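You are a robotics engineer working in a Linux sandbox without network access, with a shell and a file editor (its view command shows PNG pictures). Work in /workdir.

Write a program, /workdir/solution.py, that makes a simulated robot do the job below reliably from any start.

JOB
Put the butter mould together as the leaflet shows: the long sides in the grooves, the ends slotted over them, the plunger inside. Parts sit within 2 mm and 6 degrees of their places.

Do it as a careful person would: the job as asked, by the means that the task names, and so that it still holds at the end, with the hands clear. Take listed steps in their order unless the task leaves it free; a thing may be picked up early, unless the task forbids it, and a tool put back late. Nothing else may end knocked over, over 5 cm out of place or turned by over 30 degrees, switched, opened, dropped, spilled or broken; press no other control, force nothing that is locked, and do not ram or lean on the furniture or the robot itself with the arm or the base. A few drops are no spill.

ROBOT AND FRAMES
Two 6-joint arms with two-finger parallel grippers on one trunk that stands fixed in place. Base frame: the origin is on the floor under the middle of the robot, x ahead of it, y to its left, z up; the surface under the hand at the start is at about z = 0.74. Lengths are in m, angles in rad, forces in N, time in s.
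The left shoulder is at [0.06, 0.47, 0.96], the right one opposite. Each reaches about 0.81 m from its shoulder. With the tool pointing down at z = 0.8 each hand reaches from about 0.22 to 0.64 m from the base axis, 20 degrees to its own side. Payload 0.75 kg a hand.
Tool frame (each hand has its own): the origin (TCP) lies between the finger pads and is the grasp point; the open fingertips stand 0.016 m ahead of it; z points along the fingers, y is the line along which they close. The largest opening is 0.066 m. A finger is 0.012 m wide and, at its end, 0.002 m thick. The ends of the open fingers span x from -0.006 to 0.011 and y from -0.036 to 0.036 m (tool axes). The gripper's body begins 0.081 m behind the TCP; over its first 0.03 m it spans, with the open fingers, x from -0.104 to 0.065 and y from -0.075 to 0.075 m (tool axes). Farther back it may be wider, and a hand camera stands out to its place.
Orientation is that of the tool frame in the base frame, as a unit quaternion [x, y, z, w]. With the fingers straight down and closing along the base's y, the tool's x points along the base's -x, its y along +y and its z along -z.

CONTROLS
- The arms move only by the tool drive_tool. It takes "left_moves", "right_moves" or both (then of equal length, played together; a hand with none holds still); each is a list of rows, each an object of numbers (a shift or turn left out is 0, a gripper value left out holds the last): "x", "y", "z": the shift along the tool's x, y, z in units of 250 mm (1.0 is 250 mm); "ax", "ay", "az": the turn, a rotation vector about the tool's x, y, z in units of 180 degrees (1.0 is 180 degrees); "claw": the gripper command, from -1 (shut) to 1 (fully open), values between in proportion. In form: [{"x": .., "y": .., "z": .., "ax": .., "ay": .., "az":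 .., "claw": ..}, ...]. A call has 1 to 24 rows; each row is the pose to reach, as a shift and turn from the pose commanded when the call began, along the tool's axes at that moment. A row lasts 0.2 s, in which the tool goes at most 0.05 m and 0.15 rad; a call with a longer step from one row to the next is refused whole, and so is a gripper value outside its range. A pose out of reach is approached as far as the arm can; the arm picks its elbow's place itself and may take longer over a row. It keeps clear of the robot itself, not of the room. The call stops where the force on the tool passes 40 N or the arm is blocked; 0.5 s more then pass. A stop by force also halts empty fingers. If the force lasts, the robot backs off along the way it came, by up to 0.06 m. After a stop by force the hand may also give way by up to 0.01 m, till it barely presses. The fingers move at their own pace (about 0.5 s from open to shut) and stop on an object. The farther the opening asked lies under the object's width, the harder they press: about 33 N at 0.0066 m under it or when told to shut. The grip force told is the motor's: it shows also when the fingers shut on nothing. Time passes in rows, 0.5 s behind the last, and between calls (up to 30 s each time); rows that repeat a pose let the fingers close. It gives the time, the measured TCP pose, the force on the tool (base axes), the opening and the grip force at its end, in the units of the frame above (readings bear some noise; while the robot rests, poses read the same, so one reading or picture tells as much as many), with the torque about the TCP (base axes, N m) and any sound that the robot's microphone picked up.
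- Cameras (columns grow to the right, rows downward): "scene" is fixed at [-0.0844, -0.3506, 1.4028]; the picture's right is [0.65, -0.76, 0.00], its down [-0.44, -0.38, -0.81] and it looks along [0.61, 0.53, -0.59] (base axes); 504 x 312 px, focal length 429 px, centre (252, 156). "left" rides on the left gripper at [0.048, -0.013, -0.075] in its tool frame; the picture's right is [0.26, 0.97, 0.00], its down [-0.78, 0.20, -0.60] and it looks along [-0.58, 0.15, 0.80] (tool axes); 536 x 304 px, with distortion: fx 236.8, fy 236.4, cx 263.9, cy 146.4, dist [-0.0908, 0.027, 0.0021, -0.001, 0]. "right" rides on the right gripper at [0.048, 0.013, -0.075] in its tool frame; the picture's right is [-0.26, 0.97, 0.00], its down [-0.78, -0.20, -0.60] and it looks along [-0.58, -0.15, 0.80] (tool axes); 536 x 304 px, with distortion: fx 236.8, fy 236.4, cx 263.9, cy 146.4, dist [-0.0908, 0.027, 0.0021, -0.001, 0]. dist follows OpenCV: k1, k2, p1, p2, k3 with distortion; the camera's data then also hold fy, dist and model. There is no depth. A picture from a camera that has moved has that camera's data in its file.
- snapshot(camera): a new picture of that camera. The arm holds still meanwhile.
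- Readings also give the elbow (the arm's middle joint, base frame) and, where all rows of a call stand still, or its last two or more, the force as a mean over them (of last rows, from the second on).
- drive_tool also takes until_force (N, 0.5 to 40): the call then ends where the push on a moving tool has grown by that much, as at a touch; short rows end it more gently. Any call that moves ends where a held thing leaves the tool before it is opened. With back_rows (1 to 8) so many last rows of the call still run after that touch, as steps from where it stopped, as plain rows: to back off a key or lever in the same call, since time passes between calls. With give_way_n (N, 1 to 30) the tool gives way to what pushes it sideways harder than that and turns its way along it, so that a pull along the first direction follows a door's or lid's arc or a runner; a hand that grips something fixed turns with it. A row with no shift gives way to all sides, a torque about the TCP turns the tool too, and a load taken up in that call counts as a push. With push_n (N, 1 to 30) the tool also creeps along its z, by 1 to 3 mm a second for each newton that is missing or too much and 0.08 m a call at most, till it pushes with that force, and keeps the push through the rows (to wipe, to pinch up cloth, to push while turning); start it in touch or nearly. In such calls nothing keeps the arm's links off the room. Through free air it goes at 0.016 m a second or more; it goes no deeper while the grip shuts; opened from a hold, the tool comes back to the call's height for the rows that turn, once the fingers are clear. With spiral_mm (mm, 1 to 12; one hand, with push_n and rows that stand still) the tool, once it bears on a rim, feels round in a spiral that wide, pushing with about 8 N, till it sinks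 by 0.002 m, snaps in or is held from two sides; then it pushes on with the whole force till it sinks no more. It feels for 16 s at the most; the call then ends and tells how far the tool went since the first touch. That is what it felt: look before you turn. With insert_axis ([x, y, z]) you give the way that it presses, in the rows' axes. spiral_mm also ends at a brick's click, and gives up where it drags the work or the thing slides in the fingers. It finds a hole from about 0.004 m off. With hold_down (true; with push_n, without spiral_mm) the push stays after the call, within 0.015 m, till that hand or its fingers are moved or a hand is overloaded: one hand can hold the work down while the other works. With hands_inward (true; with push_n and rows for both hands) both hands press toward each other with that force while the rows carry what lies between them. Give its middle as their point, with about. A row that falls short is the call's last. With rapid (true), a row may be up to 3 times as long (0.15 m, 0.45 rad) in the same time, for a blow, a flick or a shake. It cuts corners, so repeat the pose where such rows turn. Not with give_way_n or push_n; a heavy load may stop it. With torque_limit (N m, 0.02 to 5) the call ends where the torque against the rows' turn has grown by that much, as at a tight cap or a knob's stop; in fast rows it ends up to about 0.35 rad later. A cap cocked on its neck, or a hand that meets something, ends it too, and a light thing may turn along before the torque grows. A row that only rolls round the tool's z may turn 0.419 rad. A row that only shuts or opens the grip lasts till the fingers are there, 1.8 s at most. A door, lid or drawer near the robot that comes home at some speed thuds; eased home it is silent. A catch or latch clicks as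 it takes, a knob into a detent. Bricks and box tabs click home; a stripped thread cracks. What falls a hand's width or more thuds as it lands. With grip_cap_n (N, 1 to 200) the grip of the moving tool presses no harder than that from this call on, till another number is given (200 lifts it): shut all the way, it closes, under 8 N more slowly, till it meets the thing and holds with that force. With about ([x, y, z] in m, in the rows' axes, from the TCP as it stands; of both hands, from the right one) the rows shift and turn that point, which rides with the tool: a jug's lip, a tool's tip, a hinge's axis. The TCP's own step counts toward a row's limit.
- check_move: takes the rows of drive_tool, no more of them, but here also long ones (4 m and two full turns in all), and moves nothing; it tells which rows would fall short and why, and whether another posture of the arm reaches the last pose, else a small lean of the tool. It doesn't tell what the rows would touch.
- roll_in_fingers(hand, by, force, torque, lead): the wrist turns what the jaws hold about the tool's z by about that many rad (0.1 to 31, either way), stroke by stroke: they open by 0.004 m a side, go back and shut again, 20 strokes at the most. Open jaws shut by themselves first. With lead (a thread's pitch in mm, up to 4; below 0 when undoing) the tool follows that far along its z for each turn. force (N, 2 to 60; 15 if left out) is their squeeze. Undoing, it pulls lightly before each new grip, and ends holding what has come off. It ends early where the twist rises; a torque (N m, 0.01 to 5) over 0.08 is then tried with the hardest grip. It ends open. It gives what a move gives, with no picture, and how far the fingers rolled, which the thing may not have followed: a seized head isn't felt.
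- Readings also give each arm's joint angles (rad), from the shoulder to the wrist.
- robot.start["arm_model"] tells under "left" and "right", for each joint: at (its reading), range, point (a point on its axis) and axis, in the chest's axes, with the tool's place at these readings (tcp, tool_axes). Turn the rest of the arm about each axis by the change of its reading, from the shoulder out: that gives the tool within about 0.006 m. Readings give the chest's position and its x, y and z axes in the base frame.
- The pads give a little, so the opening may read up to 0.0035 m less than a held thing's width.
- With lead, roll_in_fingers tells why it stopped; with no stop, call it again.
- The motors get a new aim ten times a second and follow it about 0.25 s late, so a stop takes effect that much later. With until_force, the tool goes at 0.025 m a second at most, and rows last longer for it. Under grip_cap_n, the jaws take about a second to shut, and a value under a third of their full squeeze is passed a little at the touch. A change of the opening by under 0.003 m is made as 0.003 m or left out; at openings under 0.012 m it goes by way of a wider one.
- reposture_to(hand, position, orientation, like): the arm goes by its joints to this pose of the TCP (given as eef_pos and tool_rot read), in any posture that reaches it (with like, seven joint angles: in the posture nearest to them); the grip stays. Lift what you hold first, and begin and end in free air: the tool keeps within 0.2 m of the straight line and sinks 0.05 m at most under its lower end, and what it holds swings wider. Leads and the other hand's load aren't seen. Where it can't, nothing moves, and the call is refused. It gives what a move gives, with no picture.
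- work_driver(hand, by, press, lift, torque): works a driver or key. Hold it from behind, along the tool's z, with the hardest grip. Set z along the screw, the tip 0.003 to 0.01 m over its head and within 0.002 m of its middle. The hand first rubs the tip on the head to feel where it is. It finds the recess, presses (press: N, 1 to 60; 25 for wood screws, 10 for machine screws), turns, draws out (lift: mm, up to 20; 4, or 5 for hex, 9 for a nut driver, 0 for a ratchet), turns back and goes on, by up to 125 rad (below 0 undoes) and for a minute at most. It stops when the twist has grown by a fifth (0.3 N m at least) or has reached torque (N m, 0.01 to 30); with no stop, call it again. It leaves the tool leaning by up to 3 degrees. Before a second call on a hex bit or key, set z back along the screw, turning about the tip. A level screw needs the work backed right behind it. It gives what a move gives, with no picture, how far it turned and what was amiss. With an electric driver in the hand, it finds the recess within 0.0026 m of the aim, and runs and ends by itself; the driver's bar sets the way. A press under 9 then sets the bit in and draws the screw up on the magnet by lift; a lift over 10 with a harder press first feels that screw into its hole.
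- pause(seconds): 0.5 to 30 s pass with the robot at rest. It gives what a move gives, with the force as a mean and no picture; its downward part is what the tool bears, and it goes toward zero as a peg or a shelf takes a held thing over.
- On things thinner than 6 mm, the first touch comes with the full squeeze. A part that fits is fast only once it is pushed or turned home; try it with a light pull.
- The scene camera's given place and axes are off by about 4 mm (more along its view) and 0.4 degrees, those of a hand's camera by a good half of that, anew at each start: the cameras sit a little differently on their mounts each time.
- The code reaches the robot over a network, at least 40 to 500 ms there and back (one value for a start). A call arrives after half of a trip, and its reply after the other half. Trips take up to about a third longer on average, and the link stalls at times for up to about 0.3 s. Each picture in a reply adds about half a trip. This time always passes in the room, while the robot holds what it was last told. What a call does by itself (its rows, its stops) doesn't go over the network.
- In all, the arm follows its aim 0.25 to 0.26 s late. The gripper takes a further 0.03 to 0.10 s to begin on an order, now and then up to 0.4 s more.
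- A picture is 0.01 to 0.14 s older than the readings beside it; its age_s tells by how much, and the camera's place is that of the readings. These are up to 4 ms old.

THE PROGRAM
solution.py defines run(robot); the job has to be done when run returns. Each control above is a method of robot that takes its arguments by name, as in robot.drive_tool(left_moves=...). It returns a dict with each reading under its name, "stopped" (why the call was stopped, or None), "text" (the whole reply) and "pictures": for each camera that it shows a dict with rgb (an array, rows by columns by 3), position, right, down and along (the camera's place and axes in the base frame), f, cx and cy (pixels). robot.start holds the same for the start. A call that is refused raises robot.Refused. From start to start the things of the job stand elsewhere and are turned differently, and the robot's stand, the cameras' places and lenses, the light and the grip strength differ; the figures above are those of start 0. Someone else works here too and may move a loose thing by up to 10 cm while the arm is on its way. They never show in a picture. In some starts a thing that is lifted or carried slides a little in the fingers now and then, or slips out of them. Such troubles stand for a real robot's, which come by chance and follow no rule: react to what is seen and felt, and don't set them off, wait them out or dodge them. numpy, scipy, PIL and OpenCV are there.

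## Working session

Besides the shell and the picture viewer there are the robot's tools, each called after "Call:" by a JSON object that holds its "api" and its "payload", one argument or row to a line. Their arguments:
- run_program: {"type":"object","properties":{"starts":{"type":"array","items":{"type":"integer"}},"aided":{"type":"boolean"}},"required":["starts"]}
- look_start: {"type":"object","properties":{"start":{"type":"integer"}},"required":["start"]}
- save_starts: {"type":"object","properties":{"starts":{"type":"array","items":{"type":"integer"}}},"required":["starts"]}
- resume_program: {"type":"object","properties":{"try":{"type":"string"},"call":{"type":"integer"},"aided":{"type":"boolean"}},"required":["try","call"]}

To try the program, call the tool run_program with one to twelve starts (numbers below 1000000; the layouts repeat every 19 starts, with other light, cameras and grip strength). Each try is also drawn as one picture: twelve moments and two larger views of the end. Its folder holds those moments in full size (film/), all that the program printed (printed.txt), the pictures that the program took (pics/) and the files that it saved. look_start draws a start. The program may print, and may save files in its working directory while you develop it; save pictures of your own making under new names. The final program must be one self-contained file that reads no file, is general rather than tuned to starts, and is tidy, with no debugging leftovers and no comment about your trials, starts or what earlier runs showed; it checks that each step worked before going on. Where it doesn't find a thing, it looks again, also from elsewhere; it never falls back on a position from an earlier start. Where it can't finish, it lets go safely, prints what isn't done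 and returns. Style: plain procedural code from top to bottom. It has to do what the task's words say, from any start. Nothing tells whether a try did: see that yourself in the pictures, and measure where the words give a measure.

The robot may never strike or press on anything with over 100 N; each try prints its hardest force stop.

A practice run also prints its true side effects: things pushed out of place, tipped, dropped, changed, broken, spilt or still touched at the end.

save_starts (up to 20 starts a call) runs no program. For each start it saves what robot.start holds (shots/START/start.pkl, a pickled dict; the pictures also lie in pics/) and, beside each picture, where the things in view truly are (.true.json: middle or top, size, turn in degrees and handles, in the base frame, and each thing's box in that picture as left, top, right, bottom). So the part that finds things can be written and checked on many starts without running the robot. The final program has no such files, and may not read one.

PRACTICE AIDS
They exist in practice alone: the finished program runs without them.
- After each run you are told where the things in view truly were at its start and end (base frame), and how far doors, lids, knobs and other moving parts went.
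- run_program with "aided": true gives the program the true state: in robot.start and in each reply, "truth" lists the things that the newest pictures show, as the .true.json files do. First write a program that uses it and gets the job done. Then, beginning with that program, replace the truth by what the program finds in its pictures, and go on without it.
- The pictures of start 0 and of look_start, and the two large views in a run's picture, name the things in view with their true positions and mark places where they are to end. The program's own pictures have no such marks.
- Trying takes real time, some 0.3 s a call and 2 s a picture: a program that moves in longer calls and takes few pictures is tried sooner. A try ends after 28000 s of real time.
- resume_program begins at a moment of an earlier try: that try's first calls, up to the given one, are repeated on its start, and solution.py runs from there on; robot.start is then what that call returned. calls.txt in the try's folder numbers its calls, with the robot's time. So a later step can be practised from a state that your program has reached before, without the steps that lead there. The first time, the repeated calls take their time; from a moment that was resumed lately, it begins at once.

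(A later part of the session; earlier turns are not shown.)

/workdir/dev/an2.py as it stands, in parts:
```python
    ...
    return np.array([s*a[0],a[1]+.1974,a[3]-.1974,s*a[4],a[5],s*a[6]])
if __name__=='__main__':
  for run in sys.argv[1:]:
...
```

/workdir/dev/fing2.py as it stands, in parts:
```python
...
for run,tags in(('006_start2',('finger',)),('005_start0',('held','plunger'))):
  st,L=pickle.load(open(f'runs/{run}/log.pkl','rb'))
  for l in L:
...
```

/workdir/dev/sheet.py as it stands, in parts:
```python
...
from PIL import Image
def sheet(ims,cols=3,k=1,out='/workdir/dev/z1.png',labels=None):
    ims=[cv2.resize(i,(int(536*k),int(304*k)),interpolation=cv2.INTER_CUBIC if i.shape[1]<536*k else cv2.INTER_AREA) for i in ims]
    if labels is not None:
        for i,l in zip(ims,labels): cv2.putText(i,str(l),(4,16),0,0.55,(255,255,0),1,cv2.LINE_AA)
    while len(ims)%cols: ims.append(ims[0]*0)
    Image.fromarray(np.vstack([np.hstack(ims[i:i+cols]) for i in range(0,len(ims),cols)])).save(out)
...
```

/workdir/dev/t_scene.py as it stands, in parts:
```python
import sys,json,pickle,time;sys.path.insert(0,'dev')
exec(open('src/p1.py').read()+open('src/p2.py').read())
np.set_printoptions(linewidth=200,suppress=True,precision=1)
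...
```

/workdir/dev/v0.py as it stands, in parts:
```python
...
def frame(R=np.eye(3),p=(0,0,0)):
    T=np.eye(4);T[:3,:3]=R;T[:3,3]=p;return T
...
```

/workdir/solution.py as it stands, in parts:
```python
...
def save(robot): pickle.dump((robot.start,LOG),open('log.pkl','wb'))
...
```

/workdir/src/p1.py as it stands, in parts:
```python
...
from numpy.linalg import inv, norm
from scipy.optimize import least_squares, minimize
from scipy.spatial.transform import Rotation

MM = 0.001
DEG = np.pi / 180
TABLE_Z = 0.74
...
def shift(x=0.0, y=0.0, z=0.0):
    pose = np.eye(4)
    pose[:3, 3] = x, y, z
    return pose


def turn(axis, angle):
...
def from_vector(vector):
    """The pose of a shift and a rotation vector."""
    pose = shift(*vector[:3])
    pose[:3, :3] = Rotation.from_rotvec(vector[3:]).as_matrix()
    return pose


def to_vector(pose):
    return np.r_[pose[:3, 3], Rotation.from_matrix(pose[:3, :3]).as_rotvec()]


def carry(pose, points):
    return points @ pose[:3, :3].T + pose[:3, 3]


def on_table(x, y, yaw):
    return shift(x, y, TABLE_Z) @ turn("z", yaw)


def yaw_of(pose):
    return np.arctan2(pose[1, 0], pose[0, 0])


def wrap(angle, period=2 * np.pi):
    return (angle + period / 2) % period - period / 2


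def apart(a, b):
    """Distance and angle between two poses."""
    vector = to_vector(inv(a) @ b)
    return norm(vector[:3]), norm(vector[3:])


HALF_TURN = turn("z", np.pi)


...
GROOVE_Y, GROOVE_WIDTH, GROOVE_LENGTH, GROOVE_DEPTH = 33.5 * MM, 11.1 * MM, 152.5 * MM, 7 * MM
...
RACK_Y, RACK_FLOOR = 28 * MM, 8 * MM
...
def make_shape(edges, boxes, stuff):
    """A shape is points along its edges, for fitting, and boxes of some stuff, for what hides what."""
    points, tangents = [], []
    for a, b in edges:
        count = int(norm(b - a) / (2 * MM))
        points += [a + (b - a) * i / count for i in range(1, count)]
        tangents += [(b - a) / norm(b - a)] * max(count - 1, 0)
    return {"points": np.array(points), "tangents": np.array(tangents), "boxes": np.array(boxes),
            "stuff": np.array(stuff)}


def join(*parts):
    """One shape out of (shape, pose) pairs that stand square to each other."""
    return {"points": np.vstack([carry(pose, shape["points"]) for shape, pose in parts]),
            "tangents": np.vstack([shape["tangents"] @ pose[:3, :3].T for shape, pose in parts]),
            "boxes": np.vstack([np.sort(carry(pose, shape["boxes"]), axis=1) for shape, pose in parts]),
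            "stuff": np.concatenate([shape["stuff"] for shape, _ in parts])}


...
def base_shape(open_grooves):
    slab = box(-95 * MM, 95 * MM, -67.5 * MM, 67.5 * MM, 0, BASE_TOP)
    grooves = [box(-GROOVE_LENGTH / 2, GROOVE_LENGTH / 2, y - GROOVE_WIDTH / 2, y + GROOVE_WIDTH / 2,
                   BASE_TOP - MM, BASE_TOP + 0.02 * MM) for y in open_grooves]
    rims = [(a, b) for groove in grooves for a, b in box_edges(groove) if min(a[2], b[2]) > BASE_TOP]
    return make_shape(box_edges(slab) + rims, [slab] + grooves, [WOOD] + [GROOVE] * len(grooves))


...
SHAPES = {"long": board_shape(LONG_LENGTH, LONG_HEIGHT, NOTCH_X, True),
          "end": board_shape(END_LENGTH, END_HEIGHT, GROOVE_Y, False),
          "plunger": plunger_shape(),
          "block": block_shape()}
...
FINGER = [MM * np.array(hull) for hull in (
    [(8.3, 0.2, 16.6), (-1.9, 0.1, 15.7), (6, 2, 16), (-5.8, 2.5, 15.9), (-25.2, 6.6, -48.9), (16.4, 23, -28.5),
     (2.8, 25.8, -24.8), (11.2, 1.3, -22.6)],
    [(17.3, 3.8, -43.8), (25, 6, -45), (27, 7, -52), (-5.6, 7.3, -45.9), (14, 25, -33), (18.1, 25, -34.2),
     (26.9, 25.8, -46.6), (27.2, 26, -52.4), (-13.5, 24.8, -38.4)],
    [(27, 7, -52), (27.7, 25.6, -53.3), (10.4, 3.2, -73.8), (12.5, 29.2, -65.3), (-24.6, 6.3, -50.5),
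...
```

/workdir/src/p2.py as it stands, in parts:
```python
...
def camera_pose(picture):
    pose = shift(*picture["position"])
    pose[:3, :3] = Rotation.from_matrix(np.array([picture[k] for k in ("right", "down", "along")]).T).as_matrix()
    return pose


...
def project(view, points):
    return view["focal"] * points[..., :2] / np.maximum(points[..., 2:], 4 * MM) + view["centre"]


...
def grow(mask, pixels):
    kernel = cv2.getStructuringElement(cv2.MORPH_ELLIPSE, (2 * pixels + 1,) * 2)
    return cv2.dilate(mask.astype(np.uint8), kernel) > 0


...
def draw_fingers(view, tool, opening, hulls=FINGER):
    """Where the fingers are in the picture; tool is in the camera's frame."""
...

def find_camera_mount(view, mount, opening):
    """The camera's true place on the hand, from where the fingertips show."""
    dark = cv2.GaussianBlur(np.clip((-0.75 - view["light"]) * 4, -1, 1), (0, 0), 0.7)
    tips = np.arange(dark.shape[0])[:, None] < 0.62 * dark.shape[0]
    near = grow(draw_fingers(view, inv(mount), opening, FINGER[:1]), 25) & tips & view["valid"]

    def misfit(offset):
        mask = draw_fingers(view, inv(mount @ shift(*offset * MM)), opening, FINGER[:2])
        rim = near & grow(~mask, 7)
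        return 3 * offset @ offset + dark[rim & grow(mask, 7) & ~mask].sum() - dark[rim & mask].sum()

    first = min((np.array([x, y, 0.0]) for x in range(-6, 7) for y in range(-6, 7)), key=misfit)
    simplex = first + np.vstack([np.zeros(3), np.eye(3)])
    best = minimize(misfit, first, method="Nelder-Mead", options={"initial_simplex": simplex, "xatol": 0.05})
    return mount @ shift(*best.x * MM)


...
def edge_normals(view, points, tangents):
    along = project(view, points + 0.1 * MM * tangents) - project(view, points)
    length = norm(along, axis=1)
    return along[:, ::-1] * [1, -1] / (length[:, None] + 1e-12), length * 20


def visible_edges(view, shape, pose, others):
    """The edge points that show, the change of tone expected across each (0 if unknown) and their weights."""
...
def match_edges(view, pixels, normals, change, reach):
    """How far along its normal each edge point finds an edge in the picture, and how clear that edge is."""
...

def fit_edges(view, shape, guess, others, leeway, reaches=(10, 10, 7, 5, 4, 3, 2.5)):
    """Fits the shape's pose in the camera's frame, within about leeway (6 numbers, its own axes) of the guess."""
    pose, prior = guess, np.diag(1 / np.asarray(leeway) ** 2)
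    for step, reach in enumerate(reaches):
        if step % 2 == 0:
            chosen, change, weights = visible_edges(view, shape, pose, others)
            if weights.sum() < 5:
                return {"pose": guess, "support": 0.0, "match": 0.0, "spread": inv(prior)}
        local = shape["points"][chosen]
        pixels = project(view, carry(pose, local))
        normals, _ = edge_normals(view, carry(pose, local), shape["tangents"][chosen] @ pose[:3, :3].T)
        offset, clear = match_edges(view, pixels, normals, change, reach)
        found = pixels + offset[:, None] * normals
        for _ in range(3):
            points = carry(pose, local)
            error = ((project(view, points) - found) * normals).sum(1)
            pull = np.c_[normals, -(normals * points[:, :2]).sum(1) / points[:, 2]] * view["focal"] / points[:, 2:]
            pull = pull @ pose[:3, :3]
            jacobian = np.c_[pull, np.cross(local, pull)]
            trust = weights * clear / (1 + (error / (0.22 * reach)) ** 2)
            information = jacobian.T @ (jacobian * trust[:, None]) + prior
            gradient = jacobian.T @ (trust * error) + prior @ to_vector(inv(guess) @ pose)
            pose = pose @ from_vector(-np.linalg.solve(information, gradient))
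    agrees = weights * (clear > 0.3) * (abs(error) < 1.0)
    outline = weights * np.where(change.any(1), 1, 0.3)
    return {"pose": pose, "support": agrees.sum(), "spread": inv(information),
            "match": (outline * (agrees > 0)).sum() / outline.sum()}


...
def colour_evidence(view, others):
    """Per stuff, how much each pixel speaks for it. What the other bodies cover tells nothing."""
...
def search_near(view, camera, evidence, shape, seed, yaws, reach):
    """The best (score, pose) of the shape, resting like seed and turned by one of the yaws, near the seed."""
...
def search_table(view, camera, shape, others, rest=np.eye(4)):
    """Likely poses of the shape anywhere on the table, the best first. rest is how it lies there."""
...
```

```bash
cd /workdir && python - <<'E'
s=open('src/p2.py').read()
s=s.replace('''def fit_edges(view, shape, guess, others, leeway, reaches=(10, 10, 7, 5, 4, 3, 2.5)):
    """Fits the shape's pose in the camera's frame, within about leeway (6 numbers, its own axes) of the guess."""
    pose, prior = guess, np.diag(1 / np.asarray(leeway) ** 2)
''','''def fit_edges(view, shape, guess, spread, others, reaches=(10, 10, 7, 5, 4, 3, 2.5), start=None):
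    """Fits the shape's pose in the camera's frame. spread is the guess's covariance, in the shape's own axes."""
    pose, prior = guess if start is None else start, inv(spread)
''').replace('"spread": inv(prior)}','"spread": spread}')
s=s.replace('''    def misfit(offset):
        mask = draw_fingers(view, inv(mount @ shift(*offset * MM)), opening, FINGER[:2])
        rim = near & grow(~mask, 7)
        return 3 * offset @ offset + dark[rim & grow(mask, 7) & ~mask].sum() - dark[rim & mask].sum()

    first = min((np.array([x, y, 0.0]) for x in range(-6, 7) for y in range(-6, 7)), key=misfit)
    simplex = first + np.vstack([np.zeros(3), np.eye(3)])
    best = minimize(misfit, first, method="Nelder-Mead", options={"initial_simplex": simplex, "xatol": 0.05})
    return mount @ shift(*best.x * MM)
''','''    def misfit(offset):
        mask = draw_fingers(view, inv(mount @ shift(*offset)), opening, FINGER[:2])
        rim = near & grow(~mask, 7)
        return 3 * (norm(offset) / MM) ** 2 + dark[rim & grow(mask, 7) & ~mask].sum() - dark[rim & mask].sum()

    best = np.zeros(2)
    for step, count in ((MM, 6), (0.25 * MM, 3)):
        best = min((best + step * (np.array(cell) - count) for cell in np.ndindex((2 * count + 1,) * 2)), key=misfit)
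    return best
''').replace('''"""The camera's true place on the hand, from where the fingertips show."""''','''"""How far the camera sits off its given place, across its view, from where the fingertips show."""''').replace('find_camera_mount','find_camera_offset')
open('src/p2.py','w').write(s)
s=open('src/p1.py').read()
s=s.replace('from scipy.optimize import least_squares, minimize\n','')
s=s.replace('HALF_TURN = turn("z", np.pi)\n','''def spread_of(*deviations):
    return np.diag(np.square(np.hstack(deviations)))


HALF_TURN = turn("z", np.pi)
POINT_DOWN = turn("x", np.pi)
''')
open('src/p1.py','w').write(s)
E
cat > src/p3.py <<'E'


# ---------------------------------------------------------------- the arms

SHOULDER = {"left": np.array([0.06, 0.47, 0.96]), "right": np.array([0.06, -0.47, 0.96])}
UPPER_ARM, FOREARM, HAND = 0.30594, 0.3, 0.2
REACH, WIDEST = 0.597, 66 * MM
TRAVEL_Z = 0.95

# What an arm's readings are off by: each joint's fixed offset, each joint's play (which changes with the posture),
# and the camera's mount. The last six belong to the thing that the arm is measuring itself against.
OFFSET, PLAY, MOUNT, ANCHOR = (slice(i, i + 6) for i in (0, 6, 12, 18))
PLAY_SPREAD = np.array([4, 4, 4, 5, 5, 5]) * 0.001


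def tool_at(hand, joints):
    return (shift(*SHOULDER[hand]) @ turn("z", joints[0]) @ turn("y", joints[1]) @ shift(z=UPPER_ARM)
            @ turn("y", joints[2]) @ shift(z=FOREARM) @ turn("z", joints[3]) @ turn("y", joints[4])
            @ turn("z", joints[5]) @ shift(z=HAND))


def wrist_of(hand, tool):
    return tool[:3, 3] - HAND * tool[:3, 2] - SHOULDER[hand]


def joints_for(hand, tool, reach=0.605):
    """The joint angles for a tool pose; one that is too far out is drawn in level."""
    x, y, z = wrist_of(hand, tool)
    out = min(np.hypot(x, y), np.sqrt(reach ** 2 - z ** 2))
    elbow = np.arccos((out ** 2 + z ** 2 - UPPER_ARM ** 2 - FOREARM ** 2) / (2 * UPPER_ARM * FOREARM))
    shoulder = np.arctan2(out, z) - np.arctan2(FOREARM * np.sin(elbow), UPPER_ARM + FOREARM * np.cos(elbow))
    waist = np.arctan2(y, x)
    rest = inv(turn("z", waist) @ turn("y", shoulder + elbow)) @ tool
    return np.r_[waist, shoulder, elbow, Rotation.from_matrix(rest[:3, :3]).as_euler("ZYZ")]


def read_tool(reply, hand):
    tool = shift(*reply[hand + "_eef_pos"])
    tool[:3, :3] = Rotation.from_quat(reply[hand + "_tool_rot"]).as_matrix()
    return tool


def make_arm(robot, hand):
    picture, tool = robot.start["pictures"][hand], read_tool(robot.start, hand)
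    joints, opening = joints_for(hand, tool), robot.start[hand + "_grip_width"]
    mount, errors = inv(tool) @ camera_pose(picture), np.zeros(24)
    errors[MOUNT][:2] = find_camera_offset(make_view(picture), mount, opening)
    spread = spread_of([2 * DEG] * 6, PLAY_SPREAD, [0.8 * MM, 0.8 * MM, 2 * MM], [0.25 * DEG] * 3, [1] * 6)
    return {"robot": robot, "hand": hand, "mount": mount, "opening": opening, "joints": joints, "goal": joints,
            "aim": joints, "side": np.zeros(6), "trim": np.zeros(6),
            "errors": errors, "spread": spread, "anchor": None, "seen_at": joints}


def play_kept(arm, joints):
    """How much of the play in the last picture is still there at these joint angles."""
    return np.exp(-norm(joints - arm["seen_at"]) / 0.6)


def reading_error(arm, joints):
    return arm["errors"][OFFSET] + play_kept(arm, joints) * arm["errors"][PLAY]


def true_tool(arm, which="joints"):
    """Where the tool truly is or, for "goal", where it was last sent."""
    return tool_at(arm["hand"], arm[which] + reading_error(arm, arm[which]))


def true_mount(arm):
    return arm["mount"] @ from_vector(arm["errors"][MOUNT])


def true_camera(arm):
    return true_tool(arm) @ true_mount(arm)


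def goal_for(arm, tool):
    """What the joints have to read for the tool to truly be at this pose."""
    joints = joints_for(arm["hand"], tool, REACH + 3 * MM)
    return joints - reading_error(arm, joints - reading_error(arm, joints))


def trailing(arm, joints):
    """By how much the command has to lead the joints: gravity's sag, and friction against the last motion."""
    out = norm(wrist_of(arm["hand"], tool_at(arm["hand"], joints))[:2])
    sag = np.array([0, -43 * out, -9, 0, 0, 0])
    friction = np.array([4, 25 * out, 7, 2.5, 2.5, 4.5])
    return 0.001 * (sag + friction * arm["side"]) + arm["trim"]


def take_readings(arm, reply):
    arm["joints"] = joints_for(arm["hand"], read_tool(reply, arm["hand"]))
    arm["opening"] = reply[arm["hand"] + "_grip_width"]
    if reply["stopped"]:
        arm["goal"], arm["side"] = arm["joints"], np.zeros(6)
        arm["aim"] = arm["joints"] + trailing(arm, arm["joints"])
        raise RuntimeError(f"the {arm['hand']} arm was stopped: {reply['stopped']}")


def drive(arm, goals, opening=None):
    """Leads the joints through the goals, one row each, or more where the step is long."""
    hand, aims = arm["hand"], [arm["aim"]]
    for goal in goals:
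        arm["side"] = np.where(abs(goal - arm["goal"]) > 0.0002, np.sign(goal - arm["goal"]), arm["side"])
        arm["goal"] = goal
        last, aim = aims[-1], goal + trailing(arm, goal)
        distance, angle = apart(tool_at(hand, last), tool_at(hand, aim))
        count = int(max(distance / 0.035, angle / 0.11, abs(aim - last).max() / 0.12)) + 1
        aims += list(np.linspace(last, aim, count + 1)[1:])
    grip = {} if opening is None else {"claw": float(2 * opening / WIDEST - 1)}
    for first in range(1, len(aims), 24):
        origin = inv(tool_at(hand, arm["aim"]))
        steps = [to_vector(origin @ tool_at(hand, aim)) / np.repeat([0.25, np.pi], 3) for aim in aims[first:][:24]]
        rows = [dict(zip(("x", "y", "z", "ax", "ay", "az"), step.tolist()), **grip) for step in steps]
        reply = arm["robot"].drive_tool(**{hand + "_moves": rows})
        arm["aim"] = aims[first + len(rows) - 1]
        take_readings(arm, reply)


def straight(arm, start, end, step):
    """Goals along the straight line between two tool poses."""
    vector = to_vector(inv(start) @ end)
    count = int(max(norm(vector[:3]), 0.1 * norm(vector[3:])) / step) + 1
    return [goal_for(arm, start @ from_vector(vector * i / count)) for i in range(1, count + 1)]


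def move(arm, *tools, step=15 * MM):
    """Takes the tool through these poses on straight lines."""
    poses = (true_tool(arm, "goal"),) + tools
    drive(arm, [goal for start, end in zip(poses, tools) for goal in straight(arm, start, end, step)])


def raised(tool, height):
    return shift(z=max(height - tool[2, 3], 0)) @ tool


def travel(arm, tool, opening=None):
    """Up, across over everything on the table, and down to the pose."""
    start, over = true_tool(arm, "goal"), raised(tool, TRAVEL_Z)
    up = straight(arm, start, raised(start, TRAVEL_Z), 25 * MM)
    drive(arm, up + [goal_for(arm, over)] + straight(arm, over, tool, 25 * MM), opening)


def settle(arm, tool, height=25 * MM, opening=None):
    """Comes down on the pose with every joint moving, always the same way, so that friction acts the same."""
    goal = goal_for(arm, tool)
    run_up = goal_for(arm, shift(z=height) @ tool) - goal + np.array([14, 9, -20, 20, 15, 22]) * 0.001
    drive(arm, [goal + run_up * share for share in (1, 1, 0.8, 0.6, 0.45, 0.3, 0.2, 0.1, 0)], opening)
    arm["trim"] = np.clip(arm["trim"] + arm["goal"] - arm["joints"], -0.03, 0.03)


def set_fingers(arm, opening):
    """Opens or shuts the fingers with the arm's command left as it is."""
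    rows = [{"claw": float(2 * opening / WIDEST - 1)}] * 3
    take_readings(arm, arm["robot"].drive_tool(**{arm["hand"] + "_moves": rows}))


def park(arm):
    """Takes the hand up and to its own side. The robot's command is known exactly again afterwards."""
    tool = shift(*SHOULDER[arm["hand"]] + [0.27, 0, 0.04]) @ HALF_TURN @ POINT_DOWN
    travel(arm, tool)
    tool = tool_at(arm["hand"], arm["aim"])
    take_readings(arm, arm["robot"].reposture_to(hand=arm["hand"], position=tool[:3, 3].tolist(),
                                                 orientation=Rotation.from_matrix(tool[:3, :3]).as_quat().tolist()))
    arm["trim"] = np.zeros(6)


# ---------------------------------------------------------------- what is where

def make_things():
    """Each thing's pose is given in the frame of what it is on: the table (None), another thing or a camera."""
    things = {name: {"kind": kind, "on": None, "pose": None} for name, kind in
              (("base", "base"), ("long rack", "block"), ("end rack", "block"), ("plunger", "plunger"))}
    for kind in ("long", "end"):
        for number, side in ((1, 1), (2, -1)):
            things[f"{kind} {number}"] = {"kind": kind, "on": kind + " rack",
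                                          "pose": shift(0, side * RACK_Y, RACK_FLOOR)}
    return things


def pose_of(cell, name):
    thing = cell["things"][name]
    if thing["on"] in cell["arms"]:
        return true_camera(cell["arms"][thing["on"]]) @ thing["pose"]
    return thing["pose"] if thing["on"] is None else pose_of(cell, thing["on"]) @ thing["pose"]


def things_on(cell, holder):
    return [name for name, thing in cell["things"].items() if thing["on"] == holder and thing["pose"] is not None]


def shape_of(cell, name, without=None):
    """The thing's shape together with what stands on it."""
    kind = cell["things"][name]["kind"]
    load = [cell["things"][other] for other in things_on(cell, name) if other != without]
    if kind == "base":
        filled = [np.sign(thing["pose"][1, 3]) for thing in load if thing["kind"] == "long"]
        own = base_shape([side * GROOVE_Y for side in (1, -1) if side not in filled])
    else:
        own = SHAPES[kind]
    return join((own, np.eye(4)), *[(SHAPES[thing["kind"]], thing["pose"]) for thing in load])


def bodies_around(cell, name, camera):
    """All else that is known, as (shape, pose in the camera's frame)."""
    names = [other for holder in (None, "left", "right") for other in things_on(cell, holder) if other != name]
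    return [(shape_of(cell, other, name), inv(camera) @ pose_of(cell, other)) for other in names]


# ---------------------------------------------------------------- looking

def take_view(arm):
    picture = arm["robot"].snapshot(camera=arm["hand"])["pictures"][arm["hand"]]
    arm["joints"] = joints_for(arm["hand"], camera_pose(picture) @ inv(arm["mount"]))
    kept = np.ones(24)
    kept[PLAY] = play_kept(arm, arm["joints"])
    arm["errors"] *= kept
    arm["spread"] *= np.outer(kept, kept)
    arm["spread"][PLAY, PLAY] += spread_of(PLAY_SPREAD) * (1.1 - kept[PLAY] ** 2)
    arm["seen_at"] = arm["joints"]
    view = make_view(picture)
    hide_fingers(view, inv(true_mount(arm)), arm["opening"])
    return view


def loosen(arm, name, distance, angle):
    """Lets the arm's next measurements find the thing about that far from where it was."""
    if arm["anchor"] != name:
        arm["spread"][ANCHOR], arm["spread"][:, ANCHOR], arm["anchor"] = 0, 0, name
        arm["spread"][ANCHOR, ANCHOR] = spread_of(0, 0, 0.2 * MM, 0.05 * DEG, 0.05 * DEG, 0)
    arm["spread"][ANCHOR, ANCHOR] += spread_of(distance, distance, 0, 0, 0, angle)


def expected_sight(arm, errors, pose):
    """The thing's pose in the camera's frame, given the arm's errors, and how it changes with each of them."""
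    def sight(errors):
        tool = tool_at(arm["hand"], arm["joints"] + errors[OFFSET] + errors[PLAY])
        return inv(tool @ arm["mount"] @ from_vector(errors[MOUNT])) @ pose @ from_vector(errors[ANCHOR])

    seen = sight(errors)
    return seen, np.array([to_vector(inv(seen) @ sight(errors + nudge)) for nudge in 1e-6 * np.eye(24)]).T / 1e-6


def calibrate(arm, thing, fit):
    """A Kalman update of the arm's errors and of the thing's pose from where the picture shows the thing."""
    errors = arm["errors"]
    for _ in range(3):
        seen, slope = expected_sight(arm, errors, thing["pose"])
        spread = slope @ arm["spread"] @ slope.T
        gain = arm["spread"] @ slope.T @ inv(spread)
        errors = arm["errors"] + gain @ (to_vector(inv(seen) @ fit["pose"]) + slope @ (errors - arm["errors"]))
    rest = np.eye(24) - gain @ slope
    arm["spread"] = rest @ arm["spread"] @ rest.T + gain @ fit["spread"] @ gain.T
    pose = thing["pose"] @ from_vector(errors[ANCHOR])
    thing["pose"] = pose @ shift(z=(TABLE_Z - pose[2, 3]))
    arm["errors"] = np.r_[errors[:ANCHOR.start], np.zeros(6)]


def fit_thing(cell, arm, view, name, start=None):
    guess, slope = expected_sight(arm, arm["errors"], cell["things"][name]["pose"])
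    spread = slope @ arm["spread"] @ slope.T
    fit = fit_edges(view, shape_of(cell, name), guess, spread, bodies_around(cell, name, true_camera(arm)),
                    start=start)
    off = to_vector(inv(guess) @ fit["pose"])
    fit["surprise"] = np.sqrt(off @ inv(spread) @ off)
    fit["good"] = fit["match"] > 0.6 and fit["support"] > 20
    return fit


def sight(cell, arm, view, name):
    """Measures a thing on the table in this view, also if it has been moved. Tells whether it was found."""
    thing = cell["things"][name]
    if arm["anchor"] != name:
        loosen(arm, name, 8 * MM, 2 * DEG)
    fit = fit_thing(cell, arm, view, name)
    if not fit["good"] or fit["surprise"] > 5:
        camera, shape = true_camera(arm), shape_of(cell, name)
        others = bodies_around(cell, name, camera)
        before, spread = thing["pose"], arm["spread"].copy()
        near = search_near(view, camera, colour_evidence(view, others), shape, before, np.arange(-12, 13, 4) * DEG, 50)
        fit = fit_thing(cell, arm, view, name, inv(camera) @ near[1])
        if not fit["good"] or fit["surprise"] > 5:
            loosen(arm, name, 0.2, 1.0)
            for _, pose in [near] + search_table(view, camera, shape, others)[:2]:
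                thing["pose"] = pose if abs(wrap(yaw_of(pose) - yaw_of(before))) < np.pi / 2 else pose @ HALF_TURN
                fit = fit_thing(cell, arm, view, name)
                if fit["good"] and fit["surprise"] < 5:
                    break
            else:
                thing["pose"], arm["spread"] = before, spread
                return False
    calibrate(arm, thing, fit)
    return True


def measure_part(cell, arm, view, name, spread):
    """Fits one part by itself. Gives the fit, with the part's pose in the camera's frame."""
    camera = true_camera(arm)
    fit = fit_edges(view, SHAPES[cell["things"][name]["kind"]], inv(camera) @ pose_of(cell, name), spread,
                    bodies_around(cell, name, camera))
    fit["good"] = fit["match"] > 0.55 and fit["support"] > 15
    return fit


def survey(cell, names):
    """Looks for these things on the table with the scene camera. Gives the names of those not found."""
    picture = cell["robot"].snapshot(camera="scene")["pictures"]["scene"]
    view, camera, missing = make_view(picture), camera_pose(picture), []
    for name in names:
        thing, shape, others = cell["things"][name], shape_of(cell, name), bodies_around(cell, name, camera)
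        for score, pose in search_table(view, camera, shape, others)[:2]:
            fit = fit_edges(view, shape, inv(camera) @ pose, spread_of(0.01, 0.01, 0.002, 0.005, 0.005, 0.1), others,
                            (3, 3, 2.5, 2, 2))
            if score > 0.35 and fit["match"] > 0.45:
                pose = camera @ fit["pose"]
                known = 0 if thing["pose"] is None else yaw_of(thing["pose"])
                thing["pose"] = on_table(*pose[:2, 3], known + wrap(yaw_of(pose) - known, np.pi))
                break
        else:
            missing.append(name)
    return missing


def facing(arm, pose):
    """The pose, or the same turned by half, whichever has its x axis toward the arm's shoulder."""
    return pose if pose[:2, 0] @ (SHOULDER[arm["hand"]] - pose[:3, 3])[:2] > 0 else pose @ HALF_TURN


def viewpoint(arm, point, heading, distance):
    """A tool pose that shows the point clear of the fingers, from the side that the heading points to."""
    for lean in np.arange(0, 41, 5) * DEG:
        tool = turn("z", heading) @ POINT_DOWN @ turn("y", -lean)
        tool[:3, 3] = point - carry(tool @ arm["mount"], distance * np.array([0, -0.2, 0.98]))
        if norm(wrist_of(arm["hand"], tool)) < REACH:
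            break
    return tool


def look_at(cell, arm, name, distance=0.24, heading=None):
    """Takes the hand's camera over a thing and measures it; looks from elsewhere if it isn't found."""
    for swing, farther in ((0, 0), (0.7, 0.07), (-0.7, 0.07), (0, 0.12)):
        middle = pose_of(cell, name)[:3, 3] + [0, 0, 0.03]
        x, y, _ = SHOULDER[arm["hand"]] - middle
        way = np.arctan2(y, x) + swing if heading is None or farther else heading
        travel(arm, viewpoint(arm, middle, way, distance + farther))
        if sight(cell, arm, take_view(arm), name):
            return
        if swing < 0:
            park(arm)
            survey(cell, [name])
    raise RuntimeError(f"the {name} wasn't found")
E
cat > dev/build.sh <<'E'
#!/bin/sh
# build.sh [final | testfile]
cd /workdir
if [ "$1" = final ]; then cat src/p1.py src/p2.py src/p3.py src/p4.py > solution.py
else cat src/p1.py src/p2.py src/p3.py src/p4.py $1 dev/dbg.py > solution.py; fi
python -c "compile(open('solution.py').read(),'s','exec')" && wc -l solution.py
E
chmod +x dev/build.sh
cat > dev/dbg.py <<'E'


# ======== development hooks
import pickle, time, traceback, os
np.set_printoptions(linewidth=200, suppress=True, precision=2)
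DBG = {"n": 0, "calls": 0, "log": [], "fits": [], "cell": None, "t0": time.process_time()}
def fmt(pose):
    v = to_vector(pose); return "[%.1f %.1f %.1f | %.2f %.2f %.2f]" % (*v[:3] / MM, *v[3:] / DEG)
def say(*a): print("c%d p%d" % (DBG["calls"], DBG["n"]), *a, flush=True)
class Spy:
    def __init__(s, r): s.r = r; s.start = r.start; s.Refused = r.Refused
    def __getattr__(s, k):
        def f(**a):
            DBG["calls"] += 1
            o = getattr(s.r, k)(**a)
            DBG["reply"] = o
            if k == "snapshot":
                DBG["n"] += 1; DBG["truth"] = o.get("truth")
            elif o.get("stopped"): say("STOP", o["text"][:400])
            return o
        return f
_make_view = make_view
def make_view(picture):
    v = _make_view(picture)
    DBG["log"].append({"n": DBG["n"], "call": DBG["calls"], "picture": picture, "fits": []}); DBG["view"] = v
    return v
_hide = hide_fingers
def hide_fingers(view, tool, opening):
    DBG["log"][-1]["fingers"] = (tool, opening); _hide(view, tool, opening)
_fit_edges = fit_edges
def fit_edges(view, shape, guess, spread, others, *a, **k):
    f = _fit_edges(view, shape, guess, spread, others, *a, **k)
    small = lambda s: {k: (v.astype(np.float32) if k != "stuff" else v) for k, v in s.items()}
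    DBG["log"][-1]["fits"].append(dict(shape=small(shape), guess=guess, spread=spread, a=a, k=k, fit=f,
                                       others=[({"boxes": s["boxes"], "stuff": s["stuff"]}, p) for s, p in others]))
    return f
_sight = sight
def sight(cell, arm, view, name):
    before = cell["things"][name]["pose"]; n = len(DBG["log"][-1]["fits"])
    ok = _sight(cell, arm, view, name); F = DBG["log"][-1]["fits"][n:]; f = F[-1]["fit"]
    say("sight", arm["hand"], name, "ok" if ok else "FAILED", "fits", len(F), "m%.2f s%.0f z%.1f" % (f["match"], f["support"], f.get("surprise", 0)),
        "moved", fmt(inv(before) @ cell["things"][name]["pose"]), "sd", np.sqrt(np.diag(f["spread"])) / np.repeat([MM, DEG], 3))
    return ok
_measure_part = measure_part
def measure_part(cell, arm, view, name, spread):
    g = inv(true_camera(arm)) @ pose_of(cell, name); f = _measure_part(cell, arm, view, name, spread)
    say("part", name, "ok" if f["good"] else "FAILED", "m%.2f s%.0f" % (f["match"], f["support"]), "moved", fmt(inv(g) @ f["pose"]), "sd", np.sqrt(np.diag(f["spread"])) / np.repeat([MM, DEG], 3))
    return f
_make_arm = make_arm
def make_arm(robot, hand):
    DBG[hand] = _make_arm(robot, hand); return DBG[hand]
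_run = run
def run(robot):
    try: _run(Spy(robot))
    finally:
        for h in ("left", "right"):
            if h in DBG: e = DBG[h]["errors"]; print(h, "offsets", e[OFFSET] / DEG, "mount", e[MOUNT] / np.repeat([MM, DEG], 3))
        print("cpu %.0f s, pictures %d" % (time.process_time() - DBG["t0"], DBG["n"]))
        pickle.dump(DBG["log"], open("log.pkl", "wb"))
E
cat > dev/ov.py <<'E'
"ov.py rundir cols scale n... : pictures with fitted edges (n = picture number, a-b ranges; r suffix raw)"
import sys,pickle
exec(open('/workdir/src/p1.py').read()+open('/workdir/src/p2.py').read())
from PIL import Image
def overlay(e,k=1,raw=False):
    v=make_view(e['picture'])
    if 'fingers' in e: hide_fingers(v,*e['fingers'])
    lin=v['linear']**(1/2.2)*np.array([112,126,98.]);im=np.clip(lin*1.1,0,255).astype(np.uint8)
    if not raw: im[~v['valid']]=im[~v['valid']]//2+np.array([0,0,50],np.uint8)
    im=cv2.resize(im,None,fx=k,fy=k,interpolation=cv2.INTER_CUBIC)
    for f in ([] if raw else e['fits']):
        P=f['fit']['pose'];sh=f['shape'];ch,change,w=visible_edges(v,sh,P,f['others'])
        if not len(ch): continue
        pts=carry(P,sh['points'][ch]);px=project(v,pts);n,_=edge_normals(v,pts,sh['tangents'][ch]@P[:3,:3].T)
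        off,clear=match_edges(v,px,n,change,2.5)
        for p,o,c,ww in zip(px,off,clear,w):
            col=(0,255,255) if c>.3 and abs(o)<1 else (255,0,0) if c>.3 else (255,0,255)
            q=((p+.5)*k-.5).round().astype(int);im[q[1]:q[1]+1+(k>1.4),q[0]:q[0]+1+(k>1.4)]=col
    cv2.putText(im,'p%d c%d '%(e['n'],e['call'])+' '.join('%.2f'%f['fit']['match'] for f in e['fits']),(4,16),0,.5,(255,255,0),1,cv2.LINE_AA)
    return cv2.resize(im,(int(600*k),int(336*k))) if im.shape[1]!=int(600*k) else im
if __name__=='__main__':
    L={e['n']:e for e in pickle.load(open(sys.argv[1]+'/log.pkl','rb'))};cols=int(sys.argv[2]);k=float(sys.argv[3]);ims=[]
    for a in sys.argv[4:]:
        raw=a.endswith('r');a=a.rstrip('r').split('-')
        ims+=[overlay(L[n],k,raw) for n in range(int(a[0]),int(a[-1])+1) if n in L]
    ims=[cv2.resize(i,ims[0].shape[1::-1]) for i in ims]
    while len(ims)%cols: ims.append(ims[0]*0)
    Image.fromarray(np.vstack([np.hstack(ims[i:i+cols]) for i in range(0,len(ims),cols)])).save('/workdir/dev/z1.png')
E
cat > src/p4.py <<'E'


def run(robot):
    pass
E
cat > dev/e1.py <<'E'

def run(robot):
    cell = {"robot": robot, "things": make_things(), "arms": {hand: make_arm(robot, hand) for hand in SHOULDER}}
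    left, right = cell["arms"]["left"], cell["arms"]["right"]
    park(left); park(right)
    print(survey(cell, ["base", "long rack", "end rack", "plunger"]))
    for arm, names in ((left, ["base", "plunger", "long rack"]), (right, ["end rack"])):
        for name in names:
            look_at(cell, arm, name)
            y = yaw_of(facing(arm, pose_of(cell, name)))
            for h, d in ((y, .2), (y + 1.2, .21), (y - 1.2, .21)):
                look_at(cell, arm, name, d, h)
            p = pose_of(cell, name); print(name, p[:3, 3] * 1000, yaw_of(p) / DEG)
        park(arm)
    look_at(cell, left, "base")
    base = pose_of(cell, "base")
    side = np.sign(base[:2, 1] @ (SHOULDER["left"] - base[:3, 3])[:2])
    grasp = lambda: facing(left, pose_of(cell, "base") @ shift(0, side * 53.3 * MM, 33 * MM)) @ POINT_DOWN
    travel(left, shift(z=.06) @ grasp(), 35 * MM)
    sight(cell, left, take_view(left), "base")
    for i in range(2):
        settle(left, shift(z=.012) @ grasp())
        sight(cell, left, take_view(left), "base"); say(fmt(inv(grasp()) @ true_tool(left)))
    move(left, grasp(), step=4 * MM)
    sight(cell, left, take_view(left), "base"); say(fmt(inv(grasp()) @ true_tool(left)))
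    set_fingers(left, 0); say(left["opening"])
    way = (SHOULDER["left"] - base[:3, 3]) * [1, 1, 0]; way *= .1 / norm(way)
    t = true_tool(left)
    move(left, shift(*way) @ true_tool(left, "goal"), step=8 * MM); say(left["opening"])
    cell["things"]["base"]["pose"] = shift(*(true_tool(left) - t)[:3, 3] * [1, 1, 0]) @ pose_of(cell, "base"); loosen(left, "base", .004, .03)
    sight(cell, left, take_view(left), "base"); say(fmt(inv(grasp()) @ true_tool(left)))
    set_fingers(left, 35 * MM)
    look_at(cell, left, "base")
    park(left)
E
dev/build.sh dev/e1.py
```

```text
911 solution.py
```

Call:
{"api": "run_program", "payload": {
  "starts": [1],
  "aided": true
}}

```text
start 1: the program ran to its end; ended at 146 s after 65 calls; force stops 0; side effects: none; picture: runs/009_start1/film.png
truly, at the start (base frame, m): butter mould base middle [0.553, 0.09, 0.751], turned 127.0 degrees; long mould side middle [0.51, 0.559, 0.778], turned 2.0 degrees; short mould end middle [0.601, -0.206, 0.774], turned -30.0 degrees; long mould side middle [0.512, 0.503, 0.778], turned 2.0 degrees; short mould end middle [0.573, -0.254, 0.774], turned -30.0 degrees; butter mould plunger middle [0.637, 0.357, 0.783], turned 32.0 degrees; draining block middle [0.511, 0.531, 0.75], turned -88.0 degrees; draining block middle [0.587, -0.23, 0.75], turned -120.0 degrees
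truly, at the end (base frame, m): butter mould base middle [0.553, 0.09, 0.751], turned 127.0 degrees; long mould side middle [0.51, 0.559, 0.778], turned 2.0 degrees; short mould end middle [0.601, -0.206, 0.774], turned -30.0 degrees; long mould side middle [0.512, 0.503, 0.778], turned 2.0 degrees; short mould end middle [0.573, -0.254, 0.774], turned -30.0 degrees; butter mould plunger middle [0.637, 0.357, 0.783], turned 32.0 degrees; draining block middle [0.511, 0.531, 0.75], turned -88.0 degrees; new flame crown middle [0.55, -0.48, 0.747], turned -90.0 degrees; knurled brass nut middle [0.51, -0.6, 0.746], turned -90.0 degrees; pan support middle [0.65, -0.61, 0.759], turned -90.0 degrees; draining block middle [0.587, -0.23, 0.75], turned -120.0 degrees; enamel burner cap middle [0.69, -0.47, 0.744], turned -90.0 degrees
.27 0.23]
plunger [634.73 357.61 740.  ] 32.155408651572586
c26 p10 sight left long rack ok fits 1 m0.98 s255 z1.4 moved [-3.5 4.0 0.0 | 0.00 0.00 0.13] sd [0.2  0.16 0.36 0.16 0.19 0.09]
c28 p11 sight left long rack ok fits 1 m0.97 s287 z1.1 moved [-0.0 0.4 -0.0 | -0.00 0.00 -0.06] sd [0.14 0.12 0.22 0.11 0.14 0.07]
c30 p12 sight left long rack ok fits 1 m0.98 s295 z1.0 moved [-0.0 -0.6 -0.0 | 0.00 0.00 0.10] sd [0.14 0.13 0.22 0.11 0.17 0.09]
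c33 p13 sight left long rack ok fits 1 m0.92 s261 z1.8 moved [0.3 0.6 0.0 | -0.01 -0.00 -0.01] sd [0.16 0.16 0.27 0.12 0.16 0.08]
long rack [507.19 530.36 740.  ] 2.5116680868750194
c37 p14 sight right end rack ok fits 1 m0.95 s195 z0.8 moved [-2.4 -2.7 -0.0 | 0.00 -0.00 -0.29] sd [0.28 0.24 0.45 0.22 0.41 0.15]
c39 p15 sight right end rack ok fits 1 m0.96 s229 z0.8 moved [0.2 0.8 -0.0 | 0.00 -0.00 -0.05] sd [0.17 0.15 0.26 0.17 0.24 0.09]
c41 p16 sight right end rack ok fits 1 m0.93 s213 z0.7 moved [-0.4 -0.1 0.0 | 0.00 -0.00 -0.16] sd [0.2  0.22 0.33 0.16 0.22 0.12]
c44 p17 sight right end rack ok fits 1 m0.99 s129 z1.2 moved [0.4 -0.7 0.0 | 0.00 -0.00 0.55] sd [0.31 0.44 0.29 0.27 0.19 0.24]
end rack [ 583.9  -231.28  740.  ] -30.135978164354935
c49 p18 sight left base ok fits 1 m1.00 s369 z0.9 moved [-0.6 0.5 0.0 | -0.01 -0.00 -0.06] sd [0.13 0.11 0.27 0.22 0.18 0.09]
c51 p19 sight left base ok fits 1 m0.98 s406 z3.5 moved [-0.7 1.3 0.0 | -0.02 0.01 -0.13] sd [0.4  0.08 0.17 0.13 0.14 0.07]
c53 p20 sight left base ok fits 1 m0.95 s307 z1.8 moved [-0.7 -0.3 -0.0 | -0.00 0.00 -0.05] sd [0.39 0.08 0.12 0.1  0.09 0.06]
c53 p20 [10.3 -0.4 -6.4 | -0.03 0.65 -0.24]
c55 p21 sight left base ok fits 1 m0.96 s297 z1.7 moved [-0.3 -0.1 -0.0 | -0.00 0.00 -0.04] sd [0.35 0.07 0.11 0.09 0.07 0.06]
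c55 p21 [9.3 -3.0 -6.4 | 0.27 0.29 0.23]
c57 p22 sight left base ok fits 1 m0.96 s295 z0.9 moved [-0.2 0.0 -0.0 | -0.00 -0.00 -0.03] sd [0.32 0.07 0.11 0.09 0.07 0.06]
c57 p22 [4.7 -2.4 -8.5 | 0.01 -0.85 0.28]
c58 p22 0.0
c59 p22 0.0
c60 p23 sight left base ok fits 5 m0.62 s58 z0.6 moved [99.4 -12.2 0.0 | 0.03 -0.01 -0.26] sd [0.41 0.6  0.53 0.27 0.18 0.28]
c60 p23 [103.7 9.4 -6.8 | -0.05 -1.11 -0.21]
c63 p24 sight left base ok fits 3 m1.00 s298 z0.7 moved [-3.0 33.3 -0.0 | 0.00 -0.00 0.39] sd [0.13 0.14 0.29 0.21 0.19 0.11]
left offsets [-0.37  0.21 -0.25  0.63  1.02  4.41] mount [ 1.5  -0.32 -0.78  0.1   0.04  0.17]
right offsets [-0.19 -0.17 -0.21  0.42  1.34 -1.06] mount [-1.    1.67 -0.27  0.15 -0.05 -0.03]
cpu 7 s, pictures 24
```

```bash
cd /workdir && head -14 runs/009_start1/printed.txt; sed -n 48,62p runs/009_start1/calls.txt | cut -c1-250; python dev/ov.py runs/009_start1 3 1 2-4 6-7 10-11 14-15 19-20 22
```

```text
[]
c7 p2 sight left base ok fits 1 m0.99 s369 z1.7 moved [-2.0 -2.3 -0.0 | 0.00 -0.00 2.02] sd [0.13 0.14 0.31 0.33 0.23 0.09]
c9 p3 sight left base ok fits 1 m0.99 s359 z1.5 moved [0.2 -1.0 -0.0 | -0.00 -0.00 -0.53] sd [0.22 0.07 0.19 0.21 0.14 0.07]
c11 p4 sight left base ok fits 1 m0.97 s389 z1.0 moved [-0.8 1.0 0.0 | -0.00 0.00 -0.61] sd [0.12 0.13 0.18 0.13 0.2  0.1 ]
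c14 p5 sight left base ok fits 1 m0.97 s392 z1.7 moved [1.1 1.4 -0.0 | -0.00 0.00 -0.65] sd [0.12 0.25 0.16 0.1  0.1  0.12]
base [551.07  90.24 740.  ] -52.01428585141167
c17 p6 sight left plunger ok fits 1 m0.98 s80 z0.6 moved [-1.7 -1.1 -0.0 | -0.00 -0.00 0.83] sd [0.29 0.22 0.88 0.37 0.34 0.32]
c19 p7 sight left plunger ok fits 1 m1.00 s93 z1.2 moved [-1.6 1.6 0.0 | -0.00 -0.00 0.08] sd [0.2  0.14 0.65 0.37 0.33 0.21]
c21 p8 sight left plunger ok fits 1 m1.00 s47 z1.2 moved [-0.9 -0.0 0.0 | 0.00 -0.00 -0.02] sd [0.55 0.74 0.65 0.48 0.31 0.38]
c24 p9 sight left plunger ok fits 1 m0.99 s111 z0.7 moved [-0.2 0.1 0.0 | 0.00 -0.00 0.01] sd [0.14 0.23 0.61 0.29 0.27 0.23]
plunger [634.73 357.61 740.  ] 32.155408651572586
c26 p10 sight left long rack ok fits 1 m0.98 s255 z1.4 moved [-3.5 4.0 0.0 | 0.00 0.00 0.13] sd [0.2  0.16 0.36 0.16 0.19 0.09]
c28 p11 sight left long rack ok fits 1 m0.97 s287 z1.1 moved [-0.0 0.4 -0.0 | -0.00 0.00 -0.06] sd [0.14 0.12 0.22 0.11 0.14 0.07]
c30 p12 sight left long rack ok fits 1 m0.98 s295 z1.0 moved [-0.0 -0.6 -0.0 | 0.00 0.00 0.10] sd [0.14 0.13 0.22 0.11 0.17 0.09]
48 115.3 s drive_tool
49 115.6 s snapshot
50 118.6 s drive_tool
51 118.8 s snapshot
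52 121.9 s drive_tool
53 122.1 s snapshot
54 125.1 s drive_tool
55 125.3 s snapshot
56 127.1 s drive_tool
57 127.3 s snapshot
58 129.1 s drive_tool
59 132.7 s drive_tool
60 132.9 s snapshot
61 135.6 s drive_tool
62 139.6 s drive_tool
```

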